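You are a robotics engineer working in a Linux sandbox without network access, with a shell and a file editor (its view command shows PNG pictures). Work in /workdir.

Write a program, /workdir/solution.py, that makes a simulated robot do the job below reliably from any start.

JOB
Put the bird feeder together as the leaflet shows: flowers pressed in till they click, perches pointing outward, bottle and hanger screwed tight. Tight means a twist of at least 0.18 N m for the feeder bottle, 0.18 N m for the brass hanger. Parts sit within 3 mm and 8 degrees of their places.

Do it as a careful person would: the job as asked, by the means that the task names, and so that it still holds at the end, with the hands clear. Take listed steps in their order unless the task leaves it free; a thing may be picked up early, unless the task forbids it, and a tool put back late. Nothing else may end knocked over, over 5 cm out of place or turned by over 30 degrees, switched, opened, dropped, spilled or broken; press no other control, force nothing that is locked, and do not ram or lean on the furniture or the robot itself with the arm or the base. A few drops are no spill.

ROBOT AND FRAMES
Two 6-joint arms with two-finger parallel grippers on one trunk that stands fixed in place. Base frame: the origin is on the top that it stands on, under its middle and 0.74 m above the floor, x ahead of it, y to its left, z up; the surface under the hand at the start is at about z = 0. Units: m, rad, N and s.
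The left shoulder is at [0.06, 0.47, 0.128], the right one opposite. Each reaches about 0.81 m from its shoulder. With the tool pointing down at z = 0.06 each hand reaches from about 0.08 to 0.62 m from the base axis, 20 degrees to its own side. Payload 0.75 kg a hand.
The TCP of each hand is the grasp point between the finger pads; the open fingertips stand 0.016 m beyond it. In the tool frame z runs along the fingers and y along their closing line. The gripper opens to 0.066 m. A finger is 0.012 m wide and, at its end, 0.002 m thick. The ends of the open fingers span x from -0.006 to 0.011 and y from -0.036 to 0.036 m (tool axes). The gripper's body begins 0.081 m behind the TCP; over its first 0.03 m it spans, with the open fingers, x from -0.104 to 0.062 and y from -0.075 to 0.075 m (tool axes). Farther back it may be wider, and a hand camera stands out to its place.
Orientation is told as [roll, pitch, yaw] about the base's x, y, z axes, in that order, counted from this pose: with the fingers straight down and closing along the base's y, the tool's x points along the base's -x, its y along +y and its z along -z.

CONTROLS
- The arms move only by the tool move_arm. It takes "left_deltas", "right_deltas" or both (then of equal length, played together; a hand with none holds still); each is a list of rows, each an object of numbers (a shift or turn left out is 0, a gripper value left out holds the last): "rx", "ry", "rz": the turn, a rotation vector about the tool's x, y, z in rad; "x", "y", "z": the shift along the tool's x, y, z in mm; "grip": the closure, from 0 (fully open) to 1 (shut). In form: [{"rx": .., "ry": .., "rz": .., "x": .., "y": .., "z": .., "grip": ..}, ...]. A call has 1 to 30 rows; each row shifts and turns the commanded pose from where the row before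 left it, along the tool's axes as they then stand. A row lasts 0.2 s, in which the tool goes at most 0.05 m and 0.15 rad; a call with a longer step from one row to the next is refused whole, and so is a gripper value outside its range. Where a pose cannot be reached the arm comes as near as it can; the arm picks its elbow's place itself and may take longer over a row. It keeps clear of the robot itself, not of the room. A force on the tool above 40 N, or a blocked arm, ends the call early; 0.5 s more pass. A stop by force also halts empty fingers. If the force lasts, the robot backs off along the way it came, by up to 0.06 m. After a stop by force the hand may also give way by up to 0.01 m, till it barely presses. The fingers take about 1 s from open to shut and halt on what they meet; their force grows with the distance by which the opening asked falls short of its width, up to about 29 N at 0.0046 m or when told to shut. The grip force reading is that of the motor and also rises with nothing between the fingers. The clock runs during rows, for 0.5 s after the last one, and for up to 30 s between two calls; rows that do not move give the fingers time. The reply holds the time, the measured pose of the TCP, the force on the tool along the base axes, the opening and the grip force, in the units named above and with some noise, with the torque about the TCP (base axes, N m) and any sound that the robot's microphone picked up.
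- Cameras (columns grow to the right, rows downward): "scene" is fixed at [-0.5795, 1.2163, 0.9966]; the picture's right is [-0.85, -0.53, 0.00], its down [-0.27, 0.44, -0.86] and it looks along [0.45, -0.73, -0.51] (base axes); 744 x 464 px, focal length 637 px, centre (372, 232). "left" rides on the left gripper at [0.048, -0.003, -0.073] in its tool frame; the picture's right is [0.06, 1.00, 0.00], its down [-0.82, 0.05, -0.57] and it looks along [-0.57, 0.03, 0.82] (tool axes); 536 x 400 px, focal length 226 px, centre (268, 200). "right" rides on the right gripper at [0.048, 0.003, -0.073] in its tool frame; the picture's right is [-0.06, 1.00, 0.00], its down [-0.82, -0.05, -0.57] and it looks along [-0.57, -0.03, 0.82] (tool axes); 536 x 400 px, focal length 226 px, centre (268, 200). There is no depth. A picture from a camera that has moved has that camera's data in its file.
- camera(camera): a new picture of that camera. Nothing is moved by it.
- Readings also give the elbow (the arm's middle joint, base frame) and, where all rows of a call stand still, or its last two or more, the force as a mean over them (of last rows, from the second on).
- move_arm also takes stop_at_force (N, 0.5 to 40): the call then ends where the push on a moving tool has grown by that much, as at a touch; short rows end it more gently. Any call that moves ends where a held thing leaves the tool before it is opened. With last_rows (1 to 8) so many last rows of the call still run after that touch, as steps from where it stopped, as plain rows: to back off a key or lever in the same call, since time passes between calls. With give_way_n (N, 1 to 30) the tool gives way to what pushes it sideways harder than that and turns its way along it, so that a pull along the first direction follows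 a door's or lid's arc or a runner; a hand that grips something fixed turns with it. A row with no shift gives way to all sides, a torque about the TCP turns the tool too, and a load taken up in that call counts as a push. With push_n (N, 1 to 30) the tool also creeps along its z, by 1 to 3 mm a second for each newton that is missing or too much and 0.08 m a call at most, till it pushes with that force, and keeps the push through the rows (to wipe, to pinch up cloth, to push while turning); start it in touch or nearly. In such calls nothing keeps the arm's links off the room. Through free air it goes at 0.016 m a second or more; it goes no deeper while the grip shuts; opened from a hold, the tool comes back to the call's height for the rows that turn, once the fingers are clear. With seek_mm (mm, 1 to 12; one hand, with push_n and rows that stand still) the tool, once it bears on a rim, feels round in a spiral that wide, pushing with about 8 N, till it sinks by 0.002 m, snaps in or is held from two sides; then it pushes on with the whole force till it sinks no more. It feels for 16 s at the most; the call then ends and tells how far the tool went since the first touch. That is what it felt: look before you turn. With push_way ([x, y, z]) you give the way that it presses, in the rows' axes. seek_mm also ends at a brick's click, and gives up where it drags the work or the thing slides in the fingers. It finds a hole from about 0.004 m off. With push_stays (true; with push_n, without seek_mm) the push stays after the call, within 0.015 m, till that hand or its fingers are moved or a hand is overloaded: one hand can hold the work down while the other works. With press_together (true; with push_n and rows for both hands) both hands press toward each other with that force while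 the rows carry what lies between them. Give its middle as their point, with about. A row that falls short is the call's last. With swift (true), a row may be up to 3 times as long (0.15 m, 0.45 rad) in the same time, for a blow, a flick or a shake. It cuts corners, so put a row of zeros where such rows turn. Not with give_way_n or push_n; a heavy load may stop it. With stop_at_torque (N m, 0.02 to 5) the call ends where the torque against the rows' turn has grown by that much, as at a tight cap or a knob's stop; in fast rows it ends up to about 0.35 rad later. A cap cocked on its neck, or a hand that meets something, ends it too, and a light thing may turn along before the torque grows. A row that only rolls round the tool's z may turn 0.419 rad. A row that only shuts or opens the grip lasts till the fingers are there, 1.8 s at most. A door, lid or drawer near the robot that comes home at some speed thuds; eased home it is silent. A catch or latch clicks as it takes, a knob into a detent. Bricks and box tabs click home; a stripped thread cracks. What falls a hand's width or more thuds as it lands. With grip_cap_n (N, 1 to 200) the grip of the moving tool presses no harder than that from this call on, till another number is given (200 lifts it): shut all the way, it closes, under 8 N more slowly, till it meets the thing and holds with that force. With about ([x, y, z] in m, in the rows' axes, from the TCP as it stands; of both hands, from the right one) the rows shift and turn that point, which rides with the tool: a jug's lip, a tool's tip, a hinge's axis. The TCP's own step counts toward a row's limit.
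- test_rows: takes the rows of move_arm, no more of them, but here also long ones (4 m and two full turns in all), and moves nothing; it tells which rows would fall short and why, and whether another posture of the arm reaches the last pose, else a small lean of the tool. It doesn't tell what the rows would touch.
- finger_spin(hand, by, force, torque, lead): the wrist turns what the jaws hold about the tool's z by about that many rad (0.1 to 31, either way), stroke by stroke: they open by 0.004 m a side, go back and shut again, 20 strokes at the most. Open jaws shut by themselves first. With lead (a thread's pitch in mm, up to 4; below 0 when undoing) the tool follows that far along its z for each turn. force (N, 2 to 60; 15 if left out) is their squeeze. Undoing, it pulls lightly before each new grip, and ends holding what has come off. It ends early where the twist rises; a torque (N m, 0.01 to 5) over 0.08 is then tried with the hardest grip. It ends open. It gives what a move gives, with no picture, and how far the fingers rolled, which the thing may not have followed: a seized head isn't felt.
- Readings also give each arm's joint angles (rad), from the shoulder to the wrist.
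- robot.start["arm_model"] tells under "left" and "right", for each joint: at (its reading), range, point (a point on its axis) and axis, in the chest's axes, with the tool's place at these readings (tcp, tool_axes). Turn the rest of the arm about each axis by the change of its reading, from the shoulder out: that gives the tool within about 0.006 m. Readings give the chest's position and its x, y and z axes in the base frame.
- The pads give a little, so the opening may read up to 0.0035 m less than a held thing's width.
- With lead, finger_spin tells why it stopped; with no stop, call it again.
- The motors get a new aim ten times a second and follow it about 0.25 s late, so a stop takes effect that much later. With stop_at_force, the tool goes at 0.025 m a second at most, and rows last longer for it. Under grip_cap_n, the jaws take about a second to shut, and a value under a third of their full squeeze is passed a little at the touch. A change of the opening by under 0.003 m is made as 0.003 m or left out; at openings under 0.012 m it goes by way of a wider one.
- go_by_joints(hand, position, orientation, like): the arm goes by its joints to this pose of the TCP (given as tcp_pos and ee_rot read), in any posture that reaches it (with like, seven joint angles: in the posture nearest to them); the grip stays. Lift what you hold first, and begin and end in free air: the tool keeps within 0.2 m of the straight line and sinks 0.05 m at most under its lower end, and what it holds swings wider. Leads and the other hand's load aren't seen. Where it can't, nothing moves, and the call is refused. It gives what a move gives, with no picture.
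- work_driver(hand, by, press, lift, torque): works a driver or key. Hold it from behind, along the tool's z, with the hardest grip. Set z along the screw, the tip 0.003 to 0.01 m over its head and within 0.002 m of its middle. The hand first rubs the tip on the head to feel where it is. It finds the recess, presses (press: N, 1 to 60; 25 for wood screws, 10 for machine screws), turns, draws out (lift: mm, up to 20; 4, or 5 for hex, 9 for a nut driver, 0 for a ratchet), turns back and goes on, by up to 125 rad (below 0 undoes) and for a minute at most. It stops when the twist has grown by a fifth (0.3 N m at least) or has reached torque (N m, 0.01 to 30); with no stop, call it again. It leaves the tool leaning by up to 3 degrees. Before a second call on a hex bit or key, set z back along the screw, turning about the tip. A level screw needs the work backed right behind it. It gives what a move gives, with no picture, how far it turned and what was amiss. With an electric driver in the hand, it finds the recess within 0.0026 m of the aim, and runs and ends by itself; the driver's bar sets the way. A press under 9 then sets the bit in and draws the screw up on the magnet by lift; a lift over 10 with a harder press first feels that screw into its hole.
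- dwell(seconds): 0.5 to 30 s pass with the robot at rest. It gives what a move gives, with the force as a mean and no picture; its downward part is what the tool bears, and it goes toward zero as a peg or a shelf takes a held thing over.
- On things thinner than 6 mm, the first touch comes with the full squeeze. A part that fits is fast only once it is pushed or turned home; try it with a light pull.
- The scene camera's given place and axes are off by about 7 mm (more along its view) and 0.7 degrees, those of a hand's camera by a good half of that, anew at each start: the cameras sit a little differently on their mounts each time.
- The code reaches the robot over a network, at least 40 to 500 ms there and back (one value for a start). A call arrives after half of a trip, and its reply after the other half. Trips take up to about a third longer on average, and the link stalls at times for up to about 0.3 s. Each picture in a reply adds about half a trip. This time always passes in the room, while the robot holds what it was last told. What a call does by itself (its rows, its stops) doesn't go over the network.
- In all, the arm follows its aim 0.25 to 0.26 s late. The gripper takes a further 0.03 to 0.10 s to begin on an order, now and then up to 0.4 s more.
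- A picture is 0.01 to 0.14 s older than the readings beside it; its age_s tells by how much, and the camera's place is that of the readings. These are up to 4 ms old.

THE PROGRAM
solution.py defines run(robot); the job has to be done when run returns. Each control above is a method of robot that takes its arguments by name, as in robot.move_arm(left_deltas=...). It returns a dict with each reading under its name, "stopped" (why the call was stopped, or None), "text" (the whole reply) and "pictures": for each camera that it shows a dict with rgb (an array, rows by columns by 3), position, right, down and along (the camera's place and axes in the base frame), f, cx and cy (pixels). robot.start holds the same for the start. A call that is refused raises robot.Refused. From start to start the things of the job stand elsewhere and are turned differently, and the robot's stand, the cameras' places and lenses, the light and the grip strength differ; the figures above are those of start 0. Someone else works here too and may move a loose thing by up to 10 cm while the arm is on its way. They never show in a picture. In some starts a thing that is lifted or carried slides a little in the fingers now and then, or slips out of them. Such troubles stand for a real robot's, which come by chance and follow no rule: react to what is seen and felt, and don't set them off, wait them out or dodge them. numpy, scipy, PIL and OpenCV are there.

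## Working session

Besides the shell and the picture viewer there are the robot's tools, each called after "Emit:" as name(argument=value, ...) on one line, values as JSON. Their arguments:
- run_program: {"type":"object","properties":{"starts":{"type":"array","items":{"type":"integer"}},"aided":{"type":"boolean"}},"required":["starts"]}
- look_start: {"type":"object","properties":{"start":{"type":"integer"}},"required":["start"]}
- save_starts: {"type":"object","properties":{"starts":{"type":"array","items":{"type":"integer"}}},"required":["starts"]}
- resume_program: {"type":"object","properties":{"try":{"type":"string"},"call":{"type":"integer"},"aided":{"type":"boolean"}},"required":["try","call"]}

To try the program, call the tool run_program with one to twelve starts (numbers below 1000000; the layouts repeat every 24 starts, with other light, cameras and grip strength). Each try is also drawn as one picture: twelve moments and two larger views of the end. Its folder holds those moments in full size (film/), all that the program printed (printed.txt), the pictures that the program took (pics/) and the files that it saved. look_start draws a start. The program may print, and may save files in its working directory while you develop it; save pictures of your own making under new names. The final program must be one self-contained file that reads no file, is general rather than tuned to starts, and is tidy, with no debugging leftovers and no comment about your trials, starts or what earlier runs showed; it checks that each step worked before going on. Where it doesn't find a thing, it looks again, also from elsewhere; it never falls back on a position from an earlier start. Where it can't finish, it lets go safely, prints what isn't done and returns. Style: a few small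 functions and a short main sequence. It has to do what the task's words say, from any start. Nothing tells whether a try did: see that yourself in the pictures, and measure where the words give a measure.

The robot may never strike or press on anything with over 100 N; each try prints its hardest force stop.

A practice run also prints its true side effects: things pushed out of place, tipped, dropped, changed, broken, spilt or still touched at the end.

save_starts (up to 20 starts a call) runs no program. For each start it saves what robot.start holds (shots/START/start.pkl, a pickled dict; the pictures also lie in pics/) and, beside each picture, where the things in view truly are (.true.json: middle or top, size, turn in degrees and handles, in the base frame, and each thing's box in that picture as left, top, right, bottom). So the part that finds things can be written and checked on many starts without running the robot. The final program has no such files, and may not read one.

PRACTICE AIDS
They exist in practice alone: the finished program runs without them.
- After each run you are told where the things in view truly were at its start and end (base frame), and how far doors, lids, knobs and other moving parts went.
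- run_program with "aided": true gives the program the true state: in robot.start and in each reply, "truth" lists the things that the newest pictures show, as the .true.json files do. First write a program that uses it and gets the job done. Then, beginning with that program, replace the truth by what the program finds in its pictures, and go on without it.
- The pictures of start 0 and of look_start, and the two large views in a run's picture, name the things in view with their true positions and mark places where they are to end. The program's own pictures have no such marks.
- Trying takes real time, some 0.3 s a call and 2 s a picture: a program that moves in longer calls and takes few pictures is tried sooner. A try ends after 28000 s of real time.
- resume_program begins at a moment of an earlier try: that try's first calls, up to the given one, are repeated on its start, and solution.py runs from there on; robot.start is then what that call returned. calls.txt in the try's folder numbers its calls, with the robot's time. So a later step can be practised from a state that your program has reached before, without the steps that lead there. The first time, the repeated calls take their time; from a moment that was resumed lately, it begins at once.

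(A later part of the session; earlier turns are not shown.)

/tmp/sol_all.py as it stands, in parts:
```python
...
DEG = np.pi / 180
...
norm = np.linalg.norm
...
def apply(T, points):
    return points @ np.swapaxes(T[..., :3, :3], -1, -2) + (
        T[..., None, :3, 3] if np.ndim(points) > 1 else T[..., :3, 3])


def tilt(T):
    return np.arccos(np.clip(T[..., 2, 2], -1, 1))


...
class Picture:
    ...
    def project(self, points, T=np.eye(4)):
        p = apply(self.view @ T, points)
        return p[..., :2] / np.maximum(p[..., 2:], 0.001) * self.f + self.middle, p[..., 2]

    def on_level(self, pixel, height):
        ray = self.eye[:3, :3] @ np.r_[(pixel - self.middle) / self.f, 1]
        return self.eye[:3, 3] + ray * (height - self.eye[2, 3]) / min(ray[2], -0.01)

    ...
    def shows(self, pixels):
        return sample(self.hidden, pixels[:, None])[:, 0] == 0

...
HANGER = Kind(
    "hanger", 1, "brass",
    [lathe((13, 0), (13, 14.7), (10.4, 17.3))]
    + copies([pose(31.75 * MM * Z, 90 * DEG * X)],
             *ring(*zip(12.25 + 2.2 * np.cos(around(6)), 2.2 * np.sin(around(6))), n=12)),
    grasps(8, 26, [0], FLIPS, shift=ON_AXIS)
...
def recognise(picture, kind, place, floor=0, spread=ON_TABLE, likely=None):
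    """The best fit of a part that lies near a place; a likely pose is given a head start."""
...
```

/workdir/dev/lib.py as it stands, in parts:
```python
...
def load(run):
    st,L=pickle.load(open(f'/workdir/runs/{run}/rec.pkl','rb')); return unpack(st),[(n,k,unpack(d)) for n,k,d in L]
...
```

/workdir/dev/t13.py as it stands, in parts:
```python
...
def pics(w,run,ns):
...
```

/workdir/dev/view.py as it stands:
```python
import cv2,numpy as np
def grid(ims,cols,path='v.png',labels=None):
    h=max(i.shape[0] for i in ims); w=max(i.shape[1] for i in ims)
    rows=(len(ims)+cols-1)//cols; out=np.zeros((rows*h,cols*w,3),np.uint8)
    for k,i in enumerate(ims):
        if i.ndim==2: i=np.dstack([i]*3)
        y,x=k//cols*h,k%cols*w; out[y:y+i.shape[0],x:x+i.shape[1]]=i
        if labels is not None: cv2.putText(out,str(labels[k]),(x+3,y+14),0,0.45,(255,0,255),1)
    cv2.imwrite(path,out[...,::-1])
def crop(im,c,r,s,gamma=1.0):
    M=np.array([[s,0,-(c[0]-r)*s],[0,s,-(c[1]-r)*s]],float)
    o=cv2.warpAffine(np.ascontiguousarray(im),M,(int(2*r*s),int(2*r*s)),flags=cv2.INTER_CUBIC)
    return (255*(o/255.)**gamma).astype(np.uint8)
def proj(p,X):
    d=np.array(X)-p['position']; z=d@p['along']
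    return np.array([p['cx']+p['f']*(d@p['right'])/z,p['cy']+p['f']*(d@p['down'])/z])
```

```bash
cd /workdir; cat src/g_plan.py src/h_handle.py
```

```text
# ---------------------------------------------------------------- planning

BACKED_OFF = pose(-0.04 * Z)            # the hand comes and leaves along its fingers
SIGHT = np.array([-0.47, 0, 0.88])      # from the camera to the fingertips, in the tool's axes
REGRASP = 3.0                           # the cost of putting a part down on its way


def effort(world, part, poses):
    """How awkward it is to hold a part at some poses, by [pose, spin, arm, grasp]."""
    choices = part.kind.grasps
    tools = (poses[:, None] @ part.kind.spins)[:, :, None] @ np.array([g.T for g in choices])
    i, s, k = np.nonzero((tilt(tools) > 118 * DEG) & (np.abs(tools[..., 2, 1]) < 0.45))
    costs, tools = np.full(tools.shape[:2] + (2, len(choices)), np.inf), tools[i, s, k]
    widths = np.array([round(grasp.width / MM) for grasp in choices])[k]
    basic = (np.array([grasp.cost for grasp in choices])[k] + (np.pi - tilt(tools)) ** 2
             + np.arccos(np.clip(-tools[:, 2, :3] @ SIGHT, -1, 1)) ** 2 + 6 * tools[:, 2, 1] ** 2)
    for T in world.mishaps:
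        basic += 3 * ((norm((tools - T)[:, :3, 3], axis=1) < 0.07) & (norm(tools - T, axis=(1, 2)) < 0.6))
    tight, loose = world.relief(2, part), world.relief(7, part)
    for (j, arm), width in itertools.product(enumerate(world.arms), set(widths)):
        hand = np.vstack([hand_points(min(width + 2 * GAP / MM, 66)), blade_edges(width)])
        for n in np.array_split(np.flatnonzero(widths == width), len(tools) // 400 + 1):
            q, room = arm.inverse(np.array([tools[n], tools[n] @ BACKED_OFF, raised(tools[n], 0.03)]))
            within = room.min(0) > 0.04
            n, q, room = n[within], q[:2, within], room.min(0)[within]
            if len(n):
                hits, cramped = (relief.arm_clearance(arm, q, hand).min(0) < -1.5 * MM
                                 for relief in (tight, loose))
                cost = basic[n] + ramp(room, 0.35, 0) + 1.5 * cramped + 0.2 * q[0, :, 3] ** 2
                costs[i[n], s[n], j, k[n]] = np.where(hits, np.inf, cost)
    return costs


def table_grid(step):
    x, y = np.mgrid[0.1:0.5:step, -0.5:0.51:step].reshape(2, -1)
    return np.c_[x, y, 0 * x]


def reaches(world, places):
    """Level distances of places from the two shoulders."""
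    return np.array([norm((places - arm.base[:3, 3])[..., :2], axis=-1) for arm in world.arms])


def put_downs(world, part, stands):
    """Poses on free spots all over the table."""
    kind, grid, poses = part.kind, table_grid(0.015), []
    grid = grid[reaches(world, grid).min(0) < 0.52]
    room = np.minimum(world.relief(0, part).room(grid), norm(grid - world.site, axis=1) - SITE_RADIUS)
    for stand in stands:
        footing = norm(((kind.corners - kind.centre) @ stand[:3, :3].T)[:, :2], axis=1).max()
        spots = grid[room >= min(footing + 0.025, np.sort(room)[-60])]
        chosen = [spots[norm(spots - part.place, axis=1).argmin()]]
        while len(chosen) < 24:
            chosen.append(spots[norm(spots[:, None] - chosen, axis=2).min(1).argmax()])
        poses += [kind.grounded(kind.headings(stand, 12), spot) for spot in chosen]
    return np.concatenate(poses)


def plan(world, part, goals, fitting, regrasp):
    """The next move that brings a part toward one of some goal poses.

    Gives the arm, the grasp, the pose to bring it to and the number of that goal, or None
    where the part first has to be put down and gripped anew, at the cost `regrasp`.
    """
    def carrying(poses):
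        return 1.5 * norm(poses[:, :3, 3] - part.place, axis=1)[:, None, None, None]

    kind = part.kind
    takes = effort(world, part, part.T[None])[0]
    take = takes.min(0)
    unfit = [0 if grasp.fits or not fitting else np.inf for grasp in kind.grasps]
    poses, costs = goals, 2 * effort(world, part, goals) + unfit + carrying(goals)
    if take.min() < np.inf and (take + costs).min() > take.min() + costs.min() + regrasp:
        stops = put_downs(world, part, kind.stands)
        there, again = (effort(world, part, T) + carrying(T) for T in (stops, kind.settled(stops)))
        onward = costs.min((0, 1))
        for _ in range(2):
            through = there + regrasp + (again + onward).min((1, 2, 3), keepdims=True)
            onward = np.minimum(onward, through.min((0, 1)))
        poses, costs = np.concatenate([goals, stops]), np.concatenate([costs, through])
    if (take + costs).min() == np.inf:
        raise Blocked(f"there is no way to move the {kind.name}")
    i, s, j, k = np.unravel_index((take + costs).argmin(), costs.shape)
    part.T = part.T @ kind.spins[takes[:, j, k].argmin()]
    return world.arms[j], kind.grasps[k], poses[i] @ kind.spins[s], i if i < len(goals) else None


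def choose_site(world):
    """A place where both arms can work on the feeder, and the parts that lie in the way."""
    sites = table_grid(0.01)
    sites = sites[sites[:, 0] > 0.195]
    far = reaches(world, sites)
    room = Relief(ROBOT + world.holders + world.leaflet, 0).room(sites)
    cost = (100 * np.maximum(far.min(0) - 0.49, 0) + 30 * np.maximum(far.max(0) - 0.515, 0)
            + 300 * np.maximum(0.105 - room, 0) + 10 * np.maximum(0.23 - sites[:, 0], 0))
    overlaps = np.array([norm((sites[:, None] - apply(part.T, part.kind.skin))[..., :2], axis=-1)
                         .min(1) < SITE_RADIUS for part in world.loose]).reshape(-1, len(sites))
    best = np.argmin(cost + overlaps.sum(0))
    return sites[best], [part for part, overlap in zip(world.loose, overlaps[:, best]) if overlap]


# ---------------------------------------------------------------- picking and placing

SLID = (0.7 * MM, 1.5 * MM, 3 * MM, 0.5 * DEG, 0.5 * DEG, 3 * DEG)
SWUNG = (3 * MM, 1.5 * MM, 3 * MM, 2 * DEG, 10 * DEG, 3 * DEG)


class Held:
    """A part in a hand, with its pose in the tool's axes and the opening at which it is held."""

    def __init__(self, part, T, width):
        self.part, self.T, self.width = part, T, width
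        self.origin, self.seen = part.T, True


def pick(world, arm, part, grasp):
    """Grip a part on the table, after a last look at it."""
    arm.grip(grasp.opening)
    travel(world, arm, part.T @ grasp.T @ BACKED_OFF)
    planned, picture = part.place, arm.picture()
    fit = Fit(picture, part.kind, part.T, ON_TABLE, 18)
    if not merit(fit, part.kind) or norm(apply(fit.T, part.kind.centre) - planned) > 0.012:
        world.renew([picture], part)
        raise Setback(f"the {part.kind.name} is not where it was")
    part.T = fit.T
    goal = part.T @ grasp.T
    if arm.glide(goal @ pose(-0.016 * Z), 0.008):
        arm.settle(goal @ pose(-0.016 * Z), 1.5 * MM, 2 * MM, 3)
    if arm.aim_known and arm.glide(goal, 0.005):
        arm.settle(goal, 2 * MM, 1.2 * MM, 2)
    in_hand = inv(arm.tool) @ part.T
    in_hand[1, 3] -= (in_hand @ grasp.T)[1, 3]
    if arm.aim_known and arm.miss(goal) < 0.007:
        arm.grip(0, part.kind.squeeze)
    say('pick', part.kind.name, arm.name, 'miss', (inv(goal) @ arm.tool)[:3, 3] * 1000, 'q', round(fit.quality, 2), 'open', arm.opening, arm.reply[arm.name + '_grasp_force'])
    if not -0.004 < arm.opening - grasp.width < 0.003:
        release(arm, grasp.opening)
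        raise Setback(f"the {part.kind.name} was not gripped as meant")
    arm.held = Held(part, in_hand, arm.opening)
    lift_off(world, arm)


def lift_off(world, arm):
    """Lift the held part. If it lies against something, it is first drawn away from that."""
    shifts = pose(np.vstack([np.zeros(3), 0.012 * turned(Z, around(16))[:, :3, 0]]))
    points = apply(shifts @ arm.tool, riding_points(arm))
    close = (world.relief(8, arm.held.part).under(points) > points[..., 2].clip(0) + 0.004).sum(1)
    say('close', close[0], close.min())
    if close[0] > 3 * close.min() + 6:
        arm.glide(raised(shifts[close.argmin()] @ arm.tool, 0.002), 0.003)
        arm.held.origin = shifts[close.argmin()] @ arm.held.origin
    arm.glide(raised(arm.tool, 0.015), 0.005)


def release(arm, opening=None):
    """Open the fingers and draw them back."""
    arm.held = None
    arm.grip(opening or min(arm.opening + 2 * GAP, WIDEST))
    arm.glide(arm.tool @ BACKED_OFF)


def see_held(arm):
    """A picture, from which the held part's pose in the fingers is renewed."""
    held, picture = arm.held, arm.picture()
    kind = held.part.kind
    slid, swung = (Fit(picture, kind, picture.tool @ held.T, spread, 18, picture.tool @ pose(PAD))
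                   for spread in (SLID, SWUNG))
    fit = swung if slid.quality < 0.6 and swung.support > 1.13 * slid.support else slid
    change = inv(pose(PAD)) @ inv(picture.tool) @ fit.T @ inv(held.T) @ pose(PAD)
    say('held', kind.name, change[:3, 3] * 1000, rotvec(change) / DEG, 'q', round(fit.quality, 2), round(slid.support), round(swung.support), 'open', arm.opening)
    held.seen = fit.quality > 0.27
    if held.seen:
        held.T = inv(picture.tool) @ fit.T
    held.part.T = picture.tool @ held.T
    return picture


def put_down(world, arm, T):
    """Stand the held part on the table at a pose."""
    part = arm.held.part
    travel(world, arm, raised(T, 0.02) @ inv(arm.held.T))
    see_held(arm)
    arm.glide(raised(T, 0.008) @ inv(arm.held.T), 0.006)
    arm.glide(raised(T, -0.002) @ inv(arm.held.T), 0.003)
    say('put', (inv(T) @ arm.tool @ arm.held.T)[:3, 3] * 1000, arm.reply[arm.name + '_ft_force'])
    part.T = T
    release(arm)


def drag(world, part):
    """Draw a part that cannot be gripped toward open ground, under the closed fingertips."""
    ways = turned(Z, around(16))[:, :3, 0]
    room = world.relief(0, part).room(part.place + np.multiply.outer((0.02, 0.04, 0.06), ways))
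    spot = np.r_[part.place[:2], world.relief(2).under(part.place)]
    touch = Part(SPOT, None)
    costs = (effort(world, touch, pose([spot])) + effort(world, touch, pose(spot + 0.06 * ways))
             - 60 * np.minimum(room, 0.05).sum(0)[:, None, None, None])
    if costs.min() < np.inf:
        i, s, j, k = np.unravel_index(costs.argmin(), costs.shape)
        arm = world.arms[j]
        arm.grip(0)
        travel(world, arm, pose(spot + 0.012 * Z) @ SPOT.spins[s] @ SPOT.grasps[k].T)
        arm.sink(spot[2] + 0.01)
        path = arm.inverse(pose(np.linspace(0, 0.06, 9)[1:, None] * ways[i] - 0.003 * Z) @ arm.tool)[0]
        arm.play(arm.aims(path))
        arm.glide(raised(arm.tool, 0.03))
        say('dragged', part.kind.name, spot * 1000, ways[i], arm.name)


def take(world, part, goals, fitting, moves=0):
    """Pick a part up for its next move toward some goals; gives what plan() does, less the grasp."""
    try:
        if sum(norm(T[:3, 3] - part.place) < 0.07 for T in world.mishaps) > 3:
            world.mishaps = []
            raise Blocked(f"the {part.kind.name} cannot be gripped where it lies")
        arm, grasp, T, goal = plan(world, part, goals, fitting, REGRASP * (1 + moves / 2))
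    except Blocked:
        if part is not world.dish:
            drag(world, part)
        raise
    say('plan', part.kind.name, part.place * 1000, round(tilt(part.T) / DEG), arm.name, 'tilts', round(180 - tilt(part.T @ grasp.T) / DEG), round(180 - tilt(T @ grasp.T) / DEG), goal, T[:3, 3] * 1000)
    world.attempt = [part.T @ grasp.T]
    pick(world, arm, part, grasp)
    world.attempt = [T @ grasp.T]
    return arm, T, goal


def watch_dish(world, picture):
    """Renew the dish's pose from a picture that must show it."""
    fit = world.see_dish(picture)
    if not fit:
        raise Setback("the dish is not where it was")
    say('dish', (inv(world.dish.T) @ fit.T)[:3, 3] * 1000, rotvec(inv(world.dish.T) @ fit.T) / DEG, round(fit.quality, 2), round(fit.support))
    world.dish.T = fit.T


def line_up(world, arm, seat, height, aside=0.0):
    """Hold the part at a height over its seat, after a look from a little higher and aside."""
    def goal():
        return world.dish.T @ raised(seat, height) @ inv(arm.held.T)

    for _ in range(3):
        toward_camera = goal()[:3, 0] * (1, 1, 0)
        travel(world, arm, pose(0.006 * Z - aside * toward_camera / norm(toward_camera)) @ goal())
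        watch_dish(world, see_held(arm))
        if not arm.held.seen:
            break
        if arm.miss(goal()) < 0.015 + aside:
            arm.glide(goal(), 0.004 + aside / 8)
            arm.settle(goal(), 0.7 * MM)
            say('lined', (inv(goal() @ arm.held.T) @ arm.tool @ arm.held.T)[:3, 3] * 1000)
            return
    raise Setback(f"the {arm.held.part.kind.name} could not be lined up")
```

```bash
cd /workdir; cat src/i_fit.py src/j_job.py; cat dev/wrap.py dev/pr.py mk.sh
```

```text
# ---------------------------------------------------------------- putting parts on the dish

NEAR_BY = pose(MM * np.array([(0, 0, 0), (0, 0, 0), (1.2, 0, 0), (-0.6, 1, 0), (-0.6, -1, 0)]))
PITCH = {BOTTLE: 3 * MM, HANGER: 1.25 * MM}
STARTED = {BOTTLE: 7 * MM, HANGER: 4 * MM}      # how far from its seat it is after its first turn
CLUTCH = {BOTTLE: 20, HANGER: 200}              # a squeeze that slips before the thread strips
STROKE = 2.8            # the wrist rolls between plus and minus this angle
TIGHT = 0.26            # the twist to reach: 0.18 N m, the wrist's own friction and a margin
SEATED = (1.5 * MM, 1.5 * MM, 4 * MM, 2 * DEG, 2 * DEG, 4 * DEG)


def lower(world, arm, seat, inside=np.inf):
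    """Let the held part sink toward its seat; gives the height over it at which it is held up.

    It is stirred where that is more than `inside`.
    """
    for radius in (0, 4 * MM, 6 * MM):
        if radius:
            arm.stir(radius)
        height = arm.sink((arm.tool @ arm.held.T - world.dish.T @ seat)[2, 3])
        say('lower', (inv(world.dish.T @ seat) @ arm.tool @ arm.held.T)[:3, 3] * 1000, arm.reply[arm.name + '_ft_force'], radius)
        if height < inside or not arm.aim_known:
            break
    return height


def height_over(world, arm, seat):
    """How far a picture shows the held part to be above its seat; endless if it is beside it."""
    if dish := world.see_dish(see_held(arm)):
        world.dish.T = dish.T
    off = inv(world.dish.T @ seat) @ arm.held.part.T
    say('over', off[:3, 3] * 1000, rotvec(off) / DEG)
    if not arm.held.seen:
        raise Setback(f"the {arm.held.part.kind.name} has turned in the fingers")
    return off[2, 3] if norm(off[:2, 3]) < 3.5 * MM else np.inf


def press_in(world, arm, seat):
    """Press the held flower into its port till it clicks."""
    arm.heard = ""
    for near in NEAR_BY:
        line_up(world, arm, seat @ near, 0.014)
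        if lower(world, arm, seat, 6 * MM) < 7.5 * MM or "snap" in arm.heard:
            for force in (16, 24, 30):
                if "snap" not in arm.heard:
                    arm.bear(force)
                    say('bear', force, (inv(world.dish.T @ seat) @ arm.tool @ arm.held.T)[:3, 3] * 1000, arm.reply[arm.name + '_ft_force'])
            arm.bear(0)
            if "snap" in arm.heard:
                return
        arm.glide(raised(arm.tool, 0.012))
    raise Setback("the flower does not click in")


def set_in(world, arm, seat, rim, enough, aside=0.0):
    """Set the held part into or over its mate, whose rim it meets at a height above its seat."""
    for near in NEAR_BY:
        line_up(world, arm, seat @ near, rim + 0.005, aside)
        if lower(world, arm, seat, enough) < rim - 0.005:
            arm.bear(0)
            if height_over(world, arm, seat) < enough:
                return
        arm.glide(raised(world.dish.T @ seat, rim + 0.008) @ inv(arm.held.T), 0.006)
    raise Setback(f"the {arm.held.part.kind.name} does not go down to its seat")


def start_thread(world, arm, seat, aside=0.0):
    """Set the held part on its thread and give it a first turn about its own axis."""
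    kind = arm.held.part.kind
    seat = raised(seat, -STARTED[kind])
    seat = seat @ turned(Z, arm.inverse(world.dish.T @ seat @ inv(arm.held.T))[0][5] + STROKE)
    for near in NEAR_BY:
        line_up(world, arm, seat @ near, 0.015, aside)
        if tilt(arm.tool) < 172 * DEG:
            break
        lower(world, arm, seat)
        arm.bear(8)
        part, start, before = arm.tool @ arm.held.T, arm.aim, arm.tool[2, 3]
        st(arm, 'borne')
        turns = turned(Z, -np.linspace(0, STROKE - arm.aim[5], 41)[1:])
        aims = start + arm.inverse(part @ turns @ inv(arm.held.T))[0] - arm.q
        arm.play(aims)
        st(arm, 'first turn')
        sunk, twist = before - arm.tool[2, 3], arm.twist
        if twist < 0.2 and (height_over(world, arm, seat) < 0.008 or sunk > 0.6 * PITCH[kind]):
            arm.bear(0)
            return
        arm.play([*aims[::-1], start])
        arm.glide(raised(arm.tool, 0.012), 0.003)
    raise Setback(f"the thread of the {kind.name} does not take")


def over_axis(world, arm, height):
    """The upright tool pose at a height on the feeder's axis, with the wrist rolled as it is."""
    q = arm.inverse(world.dish.T @ pose(height * Z) @ DOWN)[0]
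    return arm.forward(np.r_[q[:5], np.clip(arm.q[5], -STROKE, STROKE)])


def regrip(world, arm, kind, height):
    """Centre the open hand on the feeder's axis, roll the wrist back and grip."""
    watch_dish(world, arm.picture())
    goal = over_axis(world, arm, height)
    if arm.miss(goal) > 0.012:
        arm.settle(raised(goal, (arm.tool - goal)[2, 3]), tries=3)
    arm.glide(goal, 0.008)
    arm.settle(goal, tries=3)
    say('regrip miss', (inv(goal) @ arm.tool)[:3, 3] * 1000)
    if arm.miss(goal) > 0.005:
        raise Setback(f"the hand cannot be centred on the {kind.name}")
    arm.roll(-STROKE)
    arm.grip(0, CLUTCH[kind])
    st(arm, 'regripped')
    if not arm.aim_known or abs(arm.opening - kind.grasps[0].width) > 0.005:
        raise Setback(f"the {kind.name} was not gripped as meant")


def stroke(arm):
    """Turn the gripped part forward while bearing down on it; False once it resists."""
    arm.bear(10)
    for angle in np.linspace(arm.aim[5], STROKE - 0.3, 6)[1:]:
        arm.roll(angle)
        st(arm, 'stroke')
        if arm.twist > 0.17:
            return False
    return True


def tighten(arm):
    """Turn on by small steps; True once the last two readings show the twist to be reached."""
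    twists = [arm.twist] * 2
    for step in range(5):
        if np.mean(twists[-2:]) > TIGHT + 0.06 * (step == 0):
            break
        arm.roll(min(arm.aim[5] + max(TIGHT + 0.14 - arm.twist, 0.05) * (0.1 + 0.05 * step), 2.9))
        twists.append(arm.twist)
        st(arm, 'tighten')
    return np.mean(twists[-2:]) > TIGHT


def screw_tight(world, kind, seat):
    """Screw the last part down to its seat, stroke by stroke, and tighten it."""
    def height():
        return (world.fitted[-1][1] @ grasp.T)[2, 3]

    grasp = kind.grasps[0]
    arm = min(world.arms, key=lambda arm: norm(world.dish.place - arm.base[:3, 3])
              + 0.05 * arm.miss(over_axis(world, arm, height())))
    arm.grip(grasp.opening)
    travel(world, arm, over_axis(world, arm, height() + 0.04))
    try:
        for _ in range(12):
            regrip(world, arm, kind, height())
            free = stroke(arm)
            left = (world.fitted[-1][1] - seat)[2, 3] - 0.85 * PITCH[kind]
            world.fitted[-1] = kind, raised(seat, max(left, 0) * free)
            tight = not free and tighten(arm)
            arm.bear(0)
            if tight:
                return
            arm.grip(grasp.opening)
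    finally:
        release(arm, grasp.opening)
    raise Trouble(f"the {kind.name} does not get tight")


def in_place(world, picture, kind, seat):
    """Whether a picture shows a fitted part on its seat; None if it does not tell."""
    dish = world.see_dish(picture)
    if not dish:
        return None
    world.dish.T, T = dish.T, dish.T @ seat
    picture = picture.without([part.body for part in world.feeder()
                               if kind is PERCH and part.kind in (BOTTLE, MOAT)])
    fit = Fit(picture, kind, T, SEATED, 8, T)
    colour = colour_within(picture, kind, T)
    say('in place', kind.name, (inv(T) @ fit.T)[:3, 3] * 1000, rotvec(inv(T) @ fit.T) / DEG, round(fit.quality, 2), round(fit.support), 'colour', len(colour) and colour.mean().round(2), 'dish', round(dish.quality, 2))
    if fit.quality > 0.35 and fit.support > 15:
        return bool(norm(np.maximum((fit.T - T)[:3, 3], (-1, -1, 0))) < 4 * MM)
    return False if len(colour) > 50 and colour.mean() < 0.25 else None


def review(world, picture, fitted):
    """Count some fitted parts as loose again if pictures from several sides speak against them.

    A perch neither clicks nor binds, so it must be seen on its seat.
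    """
    for entry in fitted:
        kind, seat = entry
        verdicts = [in_place(world, picture, kind, seat)]
        for nth in range(5):
            if not any(verdicts) and verdicts.count(False) < 4:
                view = look_at(world, apply(world.dish.T @ seat, kind.centre), 0.2, nth)
                verdicts.append(in_place(world, view, kind, seat))
        if not any(verdicts) and (kind is PERCH or verdicts.count(False) >= 2):
            world.fitted = [other for other in world.fitted if other is not entry]
            world.loose.append(Part(kind, world.dish.T @ seat))
            raise Setback(f"a {kind.name} did not stay in its place")


def check_perches(world):
    """The perches only rest in their sockets, so they are looked at again after other work."""
    review(world, find_dish(world), [entry for entry in world.fitted if entry[0] is PERCH])


# ---------------------------------------------------------------- the job

SEATS = {       # in the leaflet's order; threaded parts as they sit after their first turn
    FLOWER: raised(PORTS, 26.5 * MM),
    PERCH: SOCKETS @ pose((0.6 * MM, 0, 10.7 * MM)),
    SEAL: pose([25 * MM * Z]),
    BOTTLE: pose([(32.5 * MM + STARTED[BOTTLE]) * Z]),
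    MOAT: pose([158.8 * MM * Z]),
    HANGER: pose((180 * MM + STARTED[HANGER]) * Z, np.outer(around(12), Z)),
}
FASTEN = {
    FLOWER: press_in,
    PERCH: functools.partial(set_in, rim=0.014, enough=0.0065),
    SEAL: functools.partial(set_in, rim=0.019, enough=0.01),
    BOTTLE: start_thread,
    MOAT: functools.partial(set_in, rim=0.031, enough=0.008, aside=0.042),
    HANGER: functools.partial(start_thread, aside=0.03),
}


def move(world, part, goals):
    """Move a part on the table toward one of some poses."""
    arm, T, _ = take(world, part, goals, False)
    put_down(world, arm, T)


def put_aside(world, part):
    if part := inspect(world, part):
        move(world, part, put_downs(world, part, [part.T]))


def position_dish(world):
    """Bring the dish to where both arms can work on it, clearing that place first."""
    for _ in range(10):
        world.site, in_the_way = choose_site(world)
        say('site', world.site * 1000, [p.kind.name for p in in_the_way])
        if in_the_way:
            put_aside(world, in_the_way[0])
            continue
        world.update([find_dish(world)])
        if norm((world.dish.place - world.site)[:2]) < 0.01:
            return
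        move(world, world.dish, pose(world.site) @ turned(Z, around(12)))
    raise Setback("the dish could not be brought within reach")


def fetch(world, kind):
    """Take a part of a kind in a grip that serves to fit it; gives the arm and the seat."""
    taken = [T[:3, 3] for fitted, T in world.fitted if fitted is kind]
    seats = np.array([T for T in SEATS[kind] if all(norm(T[:3, 3] - place) > 0.01 for place in taken)])
    for moves in range(6):
        part = find(world, kind)
        arm, T, goal = take(world, part, world.dish.T @ seats, True, moves)
        if goal is not None:
            return arm, inv(world.dish.T) @ T
        put_down(world, arm, T)
    raise Setback(f"the {kind.name} could not be got into the right grip")


def mount(world, kind):
    """Add one part of a kind to the feeder."""
    place = world.dish.place
    astray = norm((place - world.site)[:2]) > 0.025 or reaches(world, place).min() > 0.502
    if astray and world.lacks(BOTTLE):
        position_dish(world)
    arm, seat = fetch(world, kind)
    FASTEN[kind](world, arm, seat)
    part = arm.held.part
    if kind is HANGER:
        seat = seat @ turned(Z, np.arctan2(*(inv(world.dish.T @ seat) @ part.T)[1::-1, 0]))
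    release(arm)
    world.loose.remove(part)
    world.fitted.append((kind, seat))
    review(world, arm.picture(), world.fitted[-1:])


def free_hands(world):
    """Put what is held back where it was taken from."""
    for arm in world.arms:
        if arm.held:
            put_down(world, arm, arm.held.origin)


def recover(world):
    """Free the hands, and find the dish and any part that has got lost."""
    free_hands(world)
    picture = find_dish(world)
    world.loose = [part for part in world.loose if part.support]
    world.update([picture])
    if len(world.loose) < sum(map(world.lacks, LOOSE)):
        world.update(sweep(world))


def persist(world, step, *args):
    """Do a step, with some more tries after setbacks."""
    world.mishaps = []
    for world.setbacks in range(10):
        world.attempt = []
        try:
            if world.setbacks and step is not survey:
                recover(world)
            return step(world, *args)
        except Setback as setback:
            print("Setback:", setback)
            say('SETBACK', setback)
            world.mishaps += world.attempt
    raise Trouble("there were too many setbacks")


def assemble(world):
    """Add the parts in the leaflet's order, going back for any that has come off."""
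    for _ in range(20):
        kind = next(filter(world.lacks, SEATS), None)
        if not kind:
            return
        checkpoint(kind.name + str(kind.count - world.lacks(kind)), world)
        persist(world, mount, kind)
        if kind in PITCH:
            world.slack = kind
            persist(world, screw_tight, kind, raised(world.fitted[-1][1], -STARTED[kind]))
            world.slack = None
        if kind in (PERCH, BOTTLE, HANGER) and not world.lacks(kind):
            persist(world, check_perches)
    raise Trouble("parts keep coming off")


def withdraw(world):
    """Let go safely and take both hands clear."""
    for _ in range(3):
        try:
            free_hands(world)
            for arm in sorted(world.arms, key=lambda arm: arm.miss(arm.home), reverse=True):
                go(world, arm, arm.home)
            return
        except (Trouble, world.robot.Refused) as trouble:
            print("While withdrawing:", trouble)


def run(robot):
    world = World(robot)
    try:
        for arm in world.arms:
            arm.jump(arm.inverse(arm.home)[0])
        persist(world, survey)
        persist(world, position_dish)
        assemble(world)
        print("The feeder is put together.")
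    except (Trouble, robot.Refused) as trouble:
        undone = [f"{world.lacks(kind)} x {kind.name} not fitted" for kind in SEATS if world.lacks(kind)]
        undone += [f"{world.slack.name} not tight"] if world.slack else []
        print(f"Stopped, as {trouble}: {', '.join(undone) or 'the last check is not done'}.")
        say('TROUBLE', trouble)
    withdraw(world)


# ================= development wrapper =================
import pickle as _pk, time as _time, traceback as _tb
np.set_printoptions(precision=2, suppress=True, linewidth=250)
_OUT = open('out.txt', 'w'); _LOG = []
def say(*a): print('#%d' % (len(_LOG) + _BASE[0]), *a, file=_OUT, flush=True)
class _Rec:
    def __init__(s, r): s._r = r; s.start = r.start; s.Refused = r.Refused; s.t = r.start['t']
    def __getattr__(s, n):
        f = getattr(s._r, n)
        def g(**k):
            try: d = f(**k)
            except s.Refused as e:
                _LOG.append((n, k, 'refused: %s' % e)); say('REFUSED', n, e); raise
            _LOG.append((n, k, d)); s.t = d.get('t', s.t)
            for l in d.get('text', '').split('\n'):
                if n != 'camera' and not l.startswith(('t:', 'left_', 'right_', 'chest', 'left joints', 'right joints', 'stops so far', 'stopped')): say('   TEXT', n, l)
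            if d.get('stopped'): say('STOP', n, d['stopped'])
            return d
        return g
def _dump(robot):
    def pack(d):
        if not isinstance(d, dict) or not d.get('pictures'): return d
        return {**d, 'pictures': {k: {**p, 'rgb': cv2.imencode('.png', np.ascontiguousarray(p['rgb']))[1]} for k, p in d['pictures'].items()}}
    _pk.dump((pack(robot.start), [(n, k, pack(d)) for n, k, d in _LOG]), open('rec.pkl', 'wb')); _pk.dump((_BASE[0], _FITS), open('fits.pkl', 'wb'))
class _Pick(_pk.Pickler):
    def persistent_id(s, o):
        if isinstance(o, _Rec): return ('robot',)
        if isinstance(o, Kind): return ('g', o.name.upper())
        if isinstance(o, type) and globals().get(o.__name__) is o: return ('g', o.__name__)
def checkpoint(name, *state):
    _Pick(open('ck_%s.pkl' % name, 'wb')).dump((len(_LOG) + _BASE[0], state)); say('CHECKPOINT', name, len(_LOG) + _BASE[0])
_BASE = [0]
def restore(robot, path):
    u = _pk.Unpickler(open('/workdir/runs/' + path, 'rb')); u.persistent_load = lambda p: robot if p[0] == 'robot' else globals()[p[1]]
    _BASE[0], state = u.load(); return state
_FITS = []
_pi, _fi = Picture.__init__, Fit.__init__
def _pinit(s, *a): _pi(s, *a); s.number = len(_LOG) + _BASE[0]
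def _finit(s, picture, kind, *a, **k):
    _fi(s, picture, kind, *a, **k)
    if s.quality > .3: _FITS.append((picture.number, kind.name, np.float32(picture.view @ s.T), s.quality, s.support))
Picture.__init__, Fit.__init__ = _pinit, _finit
_run = globals().get('run')
def run(robot):
    r = _Rec(robot); t0 = _time.process_time()
    try: globals().get('probe', _run)(r)
    except Exception: say(_tb.format_exc()); print(_tb.format_exc()[-600:])
    finally:
        _dump(robot); print('calls', len(_LOG), 'pics', sum(c[0] == 'camera' for c in _LOG), 't', r.t, 'cpu', round(_time.process_time() - t0), 'MB', __import__('resource').getrusage(0).ru_maxrss // 1000)
def side_view(w, arm, point, dist=0.10, lean=58):
    from scipy.spatial import cKDTree
    o = w.arms[arm is w.arms[0]]; e, wr, t = (o.base @ T for T in chain(o.q))
    tree = cKDTree(np.vstack([apply(t, hand_points(66)), np.linspace(e[:3,3], wr[:3,3], 20)])); d = point - arm.base[:3, 3]; c = []; rel = w.relief(10)
    for off in np.arange(-1.2, 1.21, .15):
        for dd in (dist, dist + .03, dist + .06):
            T = pose(point, (np.arctan2(d[1], d[0]) + off) * Z) @ turned(Y, -lean * DEG) @ DOWN @ pose(-dd * Z); far = T @ pose(-.1 * Z)
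            gap = min(tree.query(apply(U, hand_points(66)))[0].min() for U in (T, far))
            if min(arm.inverse(T)[1], arm.inverse(far)[1]) > .05 and gap > .03 and rel.arm_clearance(arm, arm.inverse(T)[0], hand_points(66)) > .01: c.append((dd - min(gap, .06) * .5, T, far))
    _, T, far = min(c, key=lambda x: x[0]); arm.grip(WIDEST); go(w, arm, far); arm.glide(T); return arm.picture()
def st(arm, tag):
    say(tag, arm.tool[:3, 3] * 1000, 'q5', round(arm.reading[5], 3), 'F', arm.reply[arm.name + '_ft_force'], 'twist', round(arm.twist, 3), 'open', arm.opening, arm.reply[arm.name + '_grasp_force'], 'brace', arm.reply[arm.other.name + '_ft_force'])
RESUME = open('/workdir/dev/resume.txt').read().strip()
def probe(robot):
    if robot.start['t'] < 1: return _run(robot)
    world, = restore(robot, RESUME)
    for arm in world.arms: arm.robot = robot
    try:
        assemble(world)
        print("The feeder is put together.")
    except (Trouble, robot.Refused) as trouble:
        say('TROUBLE', trouble)
    withdraw(world)
#!/bin/bash
# mk.sh [probe...]: solution.py = sources + development wrapper
cd /workdir; cat src/*.py dev/wrap.py "$@" > solution.py; python -m py_compile solution.py
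```

```bash
cd /workdir/dev; cat t1.py t13.py t26.py; cat show.py; ls ../runs | tail -15; grep -v "held\| dish \[\|stroke\|regrip" ../runs/027_start103/out.txt | tail -40
```

```text
from lib import *; from sol import *
import pickle
def ck(path, robot=None):
    u = pickle.Unpickler(open('/workdir/runs/'+path,'rb')); u.persistent_load=lambda p: robot if p[0]=='robot' else getattr(S,p[1]); return u.load()
if __name__=='__main__':
    st,L=load('014_start0'); ims=[]
    for name,n in (('held0',152),('held2',207),('held3',232),('held4',261),('held4',268),('held5',286),('held5',291),('held6',311),('held6',316),('held7',337)):
        _,(w,arm,seat)=ck(f'014_start0/ck_{name}.pkl')
        w.fitted=w.fitted[1:]
        for i in range(n-1,0,-1):
            if L[i-1][0]!='camera': arm.read(L[i-1][2]); break
        p=Picture(arm,L[n-1][2]['pictures'][arm.name]); held=arm.held; kind=held.part.kind
        fit=Fit(p,kind,p.tool@held.T,IN_FINGERS,18,p.tool@pose(PAD)); held.part.T=fit.T
        f=Fit(p.without([q.body for q in w.loose]),DISH,w.dish.T,STANDING,24,riders=w.fitted)
        if f is None: print(n,None); continue
        m=inv(f.T@seat)@fit.T; d=inv(w.dish.T)@f.T
        print(n,round(f.quality,2),round(f.support),'dish',f.T[:3,3]*1000,rotvec(f.T)/DEG,'over',m[:3,3]*1000,rotvec(m)/DEG)
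        ims.append(draw(p,[(DISH,f.T)]+[(k,f.T@T) for k,T in w.fitted],1,hidden=False))
    grid(ims[-6:],3,'/workdir/v.png')
from t7 import *
import time
def show(w,p,goals,fit):
    t=time.process_time()
    try:
        a,g,T,i=plan(w,p,goals,fit,REGRASP); tool=p.T@g.T
        print(' ',p.kind.name,(p.place*1000).round(),'t%.0f'%(tilt(p.T)/DEG),a.name,'tilt %.0f -> %.0f'%(180-tilt(tool)/DEG,180-tilt(T@g.T)/DEG),'y',tool[:3,1].round(2),'gcost',g.cost,i,(T[:3,3]*1000).round(),'t%.0f'%(tilt(T)/DEG),'cpu %.1f'%(time.process_time()-t),'take',effort(w,p,p.T[None]).min()); return T
    except Blocked as e: print(' ',e,(p.place*1000).round(),'t%.0f'%(tilt(p.T)/DEG),effort(w,p,p.T[None]).min(),effort(w,p,goals).min())
def pics(w,run,ns):
    st,L=load(run); out=[]
    for n in ns:
        for i in range(n-1,0,-1):
            if L[i-1][0]!='camera' and not isinstance(L[i-1][2],str):
                for a in w.arms: a.read(L[i-1][2])
                break
        a=w.arms[L[n-1][1]['camera']=='right']; out.append(Picture(a,L[n-1][2]['pictures'][a.name]))
    return out
if __name__=='__main__':
    _,(w,)=ck('024_start52/ck_hanger0.pkl'); p=w.loose[0]
    for _ in range(3):
        T=show(w,p,w.dish.T@SEATS[HANGER],True)
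        if T is None or T[2,3]>.1: break
        p.T=HANGER.settled(T[None])[0]
    _,(w,)=ck('024_start44/ck_flower3.pkl')
    print([(p.kind.name,(p.place*1000).round(),round(tilt(p.T)/DEG)) for p in w.update(pics(w,'024_start44',[199,201,203,205,207]))])
    p=[p for p in w.loose if p.kind is FLOWER][0]; print(p.T)
    show(w,p,w.dish.T@SEATS[FLOWER],True)
    for n in (26,30,47,205):
        pic,=pics(w,'024_start44',[n]); p=[p for p in w.loose if p.kind is FLOWER][0]; q=w.renew(pic,p); print(n,q and (q.place*1000,tilt(q.T)/DEG,q.support))
        if not q: w.loose.append(p)
    print([t for t in load('024_start44')[1][204][2]['truth'] if 'flower' in t['name'] or 'seal' in t['name']])
from t13 import *
for run in ('026_start47','026_start42','026_start43','026_start45','025_start68'):
    _,(w,)=ck(f'{run}/ck_hanger0.pkl'); w.fitted.append((HANGER,pose(.18*Z)))
    for a in w.arms:
        P,q,s=viewpoints(w,a,w.dish.place,.34,.03)
        print(run,(w.dish.place*1000).round(),a.name,len(P),len(P) and (round(s.min()/DEG),(P[s.argmin(),:3,3]*1000).round(),round(P[:,2,3].min()*1000)))
    w.fitted.pop(); show(w,w.loose[0],w.dish.T@SEATS[HANGER],True)
_,(w,)=ck('026_start76/ck_perch0.pkl'); w.mishaps=[]
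for p in [p for p in w.loose if p.kind is PERCH]:
    for _ in range(4):
        T=show(w,p,w.dish.T@SEATS[PERCH],True)
        if T is None or norm((T-w.dish.T)[:2,3])<.085: break
        p.T=PERCH.settled(T[None])[0]
    print()
# show.py run calls... [r=radius] [c=x,y] [s=scale] [n=cols] [f=0]
from lib import *; from sol import *
a=[int(x) for x in sys.argv[2:] if '=' not in x]; o=dict(x.split('=') for x in sys.argv[2:] if '=' in x)
r=int(o.get('r',0)); c=eval(o.get('c','(268,185)')); s=float(o.get('s',1 if not r else 250/r)); ims=[]
run=os.path.basename(glob.glob(f'/workdir/runs/{sys.argv[1]}*')[0])
st,L=pickle.load(open(f'/workdir/runs/{run}/rec.pkl','rb')); fp=f'/workdir/runs/{run}/fits.pkl'; base,F=pickle.load(open(fp,'rb')) if os.path.exists(fp) else (0,[])
cams=[i+1+base for i,x in enumerate(L) if x[0]=='camera']; a=[max(k for k in cams if k<=n) for n in a]
for n in a:
    _,k,d=L[n-1-base]; D=unpack(d)['pictures'][k['camera']]; im=D['rgb']
    p=Picture.__new__(Picture); p.f=D['f']; p.middle=np.array([D['cx'],D['cy']])-.5; p.view=p.eye=np.eye(4); p.size=im.shape[:2]
    im=crop(im,c,r,s,.75) if r else cv2.resize(im,None,fx=s,fy=s); off=np.array(c)-r if r else 0; done=[]
    for _,name,T,q,su in sorted([f for f in F if f[0]==n and o.get('f')!='0'],key=lambda f:-f[3]*f[4]):
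        kind=getattr(S,name.upper()); ce=apply(T,kind.centre)
        if any(k2 is kind and norm(ce-c2)<kind.radius for k2,c2 in done): continue
        done.append((kind,ce))
        for col,P,N in p.expected_edges(kind,T.astype(float)):
            for u in (p.project(P,T)[0]-off)*s:
                if abs(u).max()<1e4: cv2.circle(im,(int(round(u[0])),int(round(u[1]))),1 if s>1.5 else 0,(0,255,255),-1)
    ims.append(im)
grid(ims,min(int(o.get('n',3)),len(ims)),'/workdir/v.png',a)
026_start47
026_start55
026_start76
027_start100
027_start101
027_start102
027_start103
027_start104
027_start105
027_start106
027_start107
027_start96
027_start97
027_start98
027_start99
#445 over [ 0.62 -0.22 -1.03] [-0.17 -6.18  0.84]
#448 in place seal [-0.01 -0.21  0.46] [ 0.06 -0.87 -1.1 ] 0.45 96 colour 0.7 dish 0.61
#448 CHECKPOINT bottle0 448
#452 plan bottle [411.14 151.61  28.59] 90 left tilts 0 0 None [435.75 257.02  29.17]
#457 pick bottle left miss [0.36 0.16 0.62] q 0.72 open 0.0568 26.0
#457 close 0 0
#462 put [ 0.77 -0.86  0.44] [2.1, -2.4, 2.3]
#466 plan bottle [471.03 328.02  28.61] 90 left tilts 30 60 None [475. 325.   0.]
#473 pick bottle left miss [ 0.25  0.61 -0.77] q 0.55 open 0.056 26.2
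#473 close 0 0
#478 put [ 1.22  0.67 -0.01] [8.0, -9.1, 2.4]
#482 plan bottle [475.93 323.21  76.64] 0 left tilts 0 0 0 [227.5  -23.99  39.41]
#487 pick bottle left miss [-0.46 -0.03  0.11] q 0.64 open 0.0568 26.2
#487 close 0 0
#498 lined [ 0.35  1.21 -1.18]
#504 lower [-1.74  0.48  8.88] [8.1, -23.2, 10.5] 0
#505 borne [227.52 -23.26 162.51] q5 -2.822 F [-0.2, 1.8, 11.8] twist -0.0 open 0.0565 25.6 brace [0.3, 0.6, 0.1]
#507 first turn [226.33 -23.25 159.62] q5 2.784 F [-2.5, 3.2, 8.4] twist 0.056 open 0.0563 25.3 brace [0.3, -0.5, -1.0]
#508 over [-0.91 -0.47  6.5 ] [-0.05  0.39 37.93]
#512 in place bottle [-0.4  -0.55 -0.55] [-0.31  0.24  1.15] 0.44 99 colour 0.96 dish 0.59
#560 in place perch [-0.11  0.44 -0.77] [-0.42  0.36  0.15] 0.62 41 colour 0.47 dish 0.64
#560 in place perch [0.29 0.51 0.38] [-0.48  0.33  0.34] 0.47 26 colour 0.5 dish 0.64
#560 in place perch [-0.21 -0.21 -0.9 ] [0.4  0.   0.76] 0.3 23 colour 0.26 dish 0.64
#564 in place perch [ 0.44  0.33 -1.84] [-0.63  1.54  0.07] 0.69 69 colour 0.74 dish 0.63
#564 in place perch [ 0.2   0.01 -0.11] [-0.08  0.43  1.22] 0.44 19 colour 0.53 dish 0.64
#564 CHECKPOINT moat0 564
#592 plan moat [331.18 337.15  10.51] 0 left tilts 15 15 0 [225.45 -25.63 158.58]
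#598 pick moat left miss [-1.08  0.48 -1.11] q 0.95 open 0.0525 14.8
#598 close 0 0
#607 lined [-0.13  0.1  -0.97]
#626 lower [-1.26 -0.59  0.3 ] [6.5, -15.0, 14.6] 0
#628 over [-1.14 -0.49  0.25] [-0.22 -0.28  0.41]
#631 in place moat [ 0.18 -0.02 -0.12] [-0.07 -0.76 -0.14] 0.86 223 colour 0.89 dish 0.82
#631 CHECKPOINT hanger0 631
#635 plan hanger [ 508.35 -254.12    8.37] 109 right tilts 19 18 None [ 490.   -282.13   16.98]
#637 STOP move_arm stopped in row 8 (right hand): the force on the tool passed its limit at 40 N (the readings are from after the stop); the commanded pose is now the measured one
#646 pick hanger right miss [-0.55  0.13  0.1 ] q 0.69 open 0.0249 25.9
#646 close 0 0
#651 put [-0.71 -2.2   0.88] [-5.5, -2.5, -2.2]
#763 TROUBLE no hanger is to be found
```

```bash
cd /workdir/dev; cat sol.py lib.py | head -70; cat > t27.py <<'E'
from t13 import *
_,(w,)=ck('027_start103/ck_hanger0.pkl')
st,L=load('027_start103')
cams=[i+1 for i,x in enumerate(L) if x[0]=='camera' and i>640]
print(cams)
h=w.loose[0]; w.loose=[]
for n,p in zip(cams,pics(w,'027_start103',cams)):
    c=np.array([.493,-.260,.01]); px,d=p.project(c)
    if not p.shows(px[None])[0]: continue
    kind=HANGER
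    mask = ((p.colour(kind.colour) > 0.5) > p.hidden).astype(np.uint8)
    mask = cv2.morphologyEx(mask, cv2.MORPH_CLOSE, np.ones((3, 3)))
    nn, labels, stats, middles = cv2.connectedComponentsWithStats(mask)
    out=[]
    for l in range(1,nn):
        place=p.on_level(middles[l],.015)
        if norm((place-c)[:2])<.04:
            scale=p.project(place)[1]/p.f/kind.radius
            out.append((round(stats[l,4]*scale**2,2),round(float(np.median(p.colour('brightness')[labels==l])),2)))
    f=recognise(p,HANGER,c)
    print(n,px.round(),round(d,2),out,f and (round(tilt(f.T)/DEG),round(f.quality,2),round(f.merit),(apply(f.T,kind.centre)*1000).round()))
E
python t27.py
```

```text
import glob,pickle,sys,os,cv2,numpy as np,types
cv2.setNumThreads(1)
np.set_printoptions(precision=3,suppress=True,linewidth=220)
sys.path.insert(0,'/workdir/dev')
from view import grid,crop
def source(): return ''.join(open(f).read() for f in sorted(glob.glob('/workdir/src/*.py')))
S=types.ModuleType('sol'); sys.modules['sol']=S; open('/tmp/sol_all.py','w').write(source()); S.say=print; exec(compile(source(),'/tmp/sol_all.py','exec'),S.__dict__)
def draw(pic,items,s=2,gamma=0.8,hidden=True):
    im=cv2.resize((255*(pic.rgb/255.)**gamma).astype(np.uint8),None,fx=s,fy=s,interpolation=cv2.INTER_CUBIC)
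    if hidden:
        cs=cv2.findContours(cv2.resize(pic.hidden,None,fx=s,fy=s,interpolation=cv2.INTER_NEAREST),cv2.RETR_LIST,cv2.CHAIN_APPROX_SIMPLE)[0]; cv2.drawContours(im,cs,-1,(255,0,255),1)
    for kind,T in items:
        for c,P,N in pic.expected_edges(kind,T):
            for u in (pic.project(P,T)[0]+.5)*s-.5:
                if abs(u).max()<1e4: cv2.circle(im,(int(round(u[0])),int(round(u[1]))),1 if s>1 else 0,(0,255,255) if c==kind.colour else (255,255,255),-1)
    return im
def unpack(d):
    if isinstance(d,dict) and d.get('pictures'):
        for p in d['pictures'].values():
            if p['rgb'].ndim<3: p['rgb']=cv2.imdecode(p['rgb'],1)
    return d
def load(run):
    st,L=pickle.load(open(f'/workdir/runs/{run}/rec.pkl','rb')); return unpack(st),[(n,k,unpack(d)) for n,k,d in L]
class End(BaseException): pass
class Replay:
    class Refused(Exception): pass
    def __init__(s,run): s.start,s.L=load(run); s.i=0
    def __getattr__(s,n):
        def g(**k):
            if s.i>=len(s.L) or s.L[s.i][0]!=n: raise End(s.i)
            d=s.L[s.i][2]; s.i+=1
            if isinstance(d,str): raise s.Refused(d)
            return d
        return g
class Dry:
    """kinematic stand-in that returns the start pictures"""
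    class Refused(Exception): pass
    def __init__(s,start):
        s.start=start; s.d=dict(start,stopped=None); s.T={h:S.pose(start[h+'_tcp_pos'],S.Rotation.from_euler('xyz',start[h+'_ee_rot']).as_rotvec())@S.DOWN for h in('left','right')}; s.n=0
    def out(s):
        for h,T in s.T.items(): s.d[h+'_tcp_pos']=T[:3,3].tolist(); s.d[h+'_ee_rot']=S.Rotation.from_matrix((T@S.DOWN)[:3,:3]).as_euler('xyz').tolist()
        return dict(s.d)
    def move_arm(s,**k):
        for h in s.T:
            for r in k.get(h+'_deltas',[]):
                t=np.array([r.get(a,0) for a in 'xyz'])/1000; v=[r.get('r'+a,0) for a in 'xyz']; assert np.linalg.norm(t)<=.05 and np.linalg.norm(v)<=.15,(t,v)
                s.T[h]=s.T[h]@S.pose(t,v); s.n+=1
        return s.out()
    def go_by_joints(s,hand,position,orientation,like): s.T[hand]=S.pose(position,S.Rotation.from_euler('xyz',orientation).as_rotvec())@S.DOWN; return s.out()
    def camera(s,camera): return s.start
import json
def truth(s):
    th=[]
    for c in ['scene','left','right']:
        for t in json.load(open(f'/workdir/shots/{s%24}/pics/000_{c}.true.json'))['things']:
            if not any(t['name']==u['name'] and t['centre']==u['centre'] for u in th): th.append(t)
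    return th
def pictures_of(run,n=None):
    r=Replay(run); w=S.World(r); P=[]
    for name,k,d in r.L:
        if isinstance(d,str): continue
        if name=='camera':
            a=w.arms[k['camera']=='right']; P.append(S.Picture(a,d['pictures'][a.name]))
            if len(P)==n: break
        else:
            for a in w.arms: a.read(d)
    return w,P
def prepared(s):
    w,P=pictures_of(f'008_start{s}',24); c,T,w.leaflet,w.holders=pickle.load(open(f'/tmp/cal{s}.pkl','rb')); w.dish=S.Part(S.DISH,T)
    for a,(o,m) in zip(w.arms,c): a.offset,a.mount=o,m
[649, 656, 658, 660, 662, 668, 670, 672, 674, 676, 679, 681, 683, 685, 687, 689, 693, 695, 697, 699, 701, 704, 707, 709, 711, 713, 715, 719, 721, 723, 725, 727, 730, 732, 734, 736, 738, 740, 744, 746, 748, 750, 752, 755, 757, 759, 761, 763]cat: sol.py: No such file or directory
Traceback (most recent call last):
  File "/workdir/dev/t27.py", line 21, in <module>
    print(n,px.round(),round(d,2),out,f and (round(tilt(f.T)/DEG),round(f.quality,2),round(f.merit),(apply(f.T,kind.centre)*1000).round()))
                       ~~~~~^^^^^
TypeError: type numpy.ndarray doesn't define __round__ method
```

```bash
cd /workdir/dev; sed -i 's/round(d,2)/np.round(d,2)/' t27.py; python t27.py; python show.py 027_start103 649 656 658 660 662 679 f=0
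```

```text
[649, 656, 658, 660, 662, 668, 670, 672, 674, 676, 679, 681, 683, 685, 687, 689, 693, 695, 697, 699, 701, 704, 707, 709, 711, 713, 715, 719, 721, 723, 725, 727, 730, 732, 734, 736, 738, 740, 744, 746, 748, 750, 752, 755, 757, 759, 761, 763]
649 [261. 182.] 0.12 [(np.float64(1.41), 0.62)] None
656 [267. 122.] 0.16 [(np.float64(0.61), 0.96), (np.float64(0.07), 0.72)] None
658 [268. 124.] 0.27 [(np.float64(0.56), 0.98), (np.float64(0.12), 0.96)] None
660 [268. 119.] 0.16 [(np.float64(0.56), 0.94), (np.float64(0.05), 0.67)] None
679 [272. 268.] 0.58 [(np.float64(0.36), 0.76), (np.float64(0.02), 0.67)] None
681 [268. 229.] 0.51 [(np.float64(0.33), 0.83)] None
683 [264. 179.] 0.43 [(np.float64(0.5), 0.87), (np.float64(0.02), 0.93)] None
685 [261. 113.] 0.37 [(np.float64(0.67), 0.91), (np.float64(0.02), 0.75)] None
687 [254.  32.] 0.3 [(np.float64(0.7), 0.92), (np.float64(0.0), 0.78), (np.float64(0.13), 0.79), (np.float64(0.0), 0.76)] None
689 [291. 304.] 0.46 [(np.float64(0.06), 0.7), (np.float64(0.94), 0.81)] None
704 [288. 255.] 0.56 [(np.float64(0.25), 0.71), (np.float64(0.02), 0.79)] None
707 [287. 216.] 0.48 [(np.float64(0.2), 0.71), (np.float64(0.02), 0.77), (np.float64(0.14), 0.96)] None
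709 [287. 159.] 0.41 [(np.float64(0.05), 0.82), (np.float64(0.56), 0.87)] None
711 [285.  86.] 0.34 [(np.float64(0.63), 0.86), (np.float64(0.11), 0.85)] None
715 [291. 306.] 0.45 [(np.float64(1.22), 0.82)] (108, np.float64(0.53), 43, array([ 489., -260.,   10.]))
730 [259. 278.] 0.61 [(np.float64(0.36), 0.71)] None
732 [253. 243.] 0.53 [(np.float64(0.21), 0.73), (np.float64(0.02), 0.72), (np.float64(0.02), 0.84)] None
734 [246. 198.] 0.46 [(np.float64(0.71), 0.91)] None
736 [239. 135.] 0.4 [(np.float64(0.74), 0.86)] None
738 [229.  64.] 0.34 [(np.float64(0.01), 1.03), (np.float64(0.62), 0.93), (np.float64(0.12), 0.86), (np.float64(0.01), 1.11)] None
740 [292. 306.] 0.45 [(np.float64(1.14), 0.79)] (108, np.float64(0.54), 41, array([ 489., -261.,   10.]))
755 [280. 262.] 0.57 [(np.float64(0.39), 0.8), (np.float64(0.01), 0.84)] None
757 [278. 223.] 0.49 [(np.float64(0.2), 0.73), (np.float64(0.15), 0.95)] None
759 [276. 169.] 0.42 [(np.float64(0.56), 0.89), (np.float64(0.0), 0.69), (np.float64(0.02), 0.78)] None
761 [271.  99.] 0.36 [(np.float64(0.54), 0.9), (np.float64(0.11), 0.76)] None
763 [268.  13.] 0.28 [(np.float64(0.61), 0.98), (np.float64(0.1), 0.8)] None
```

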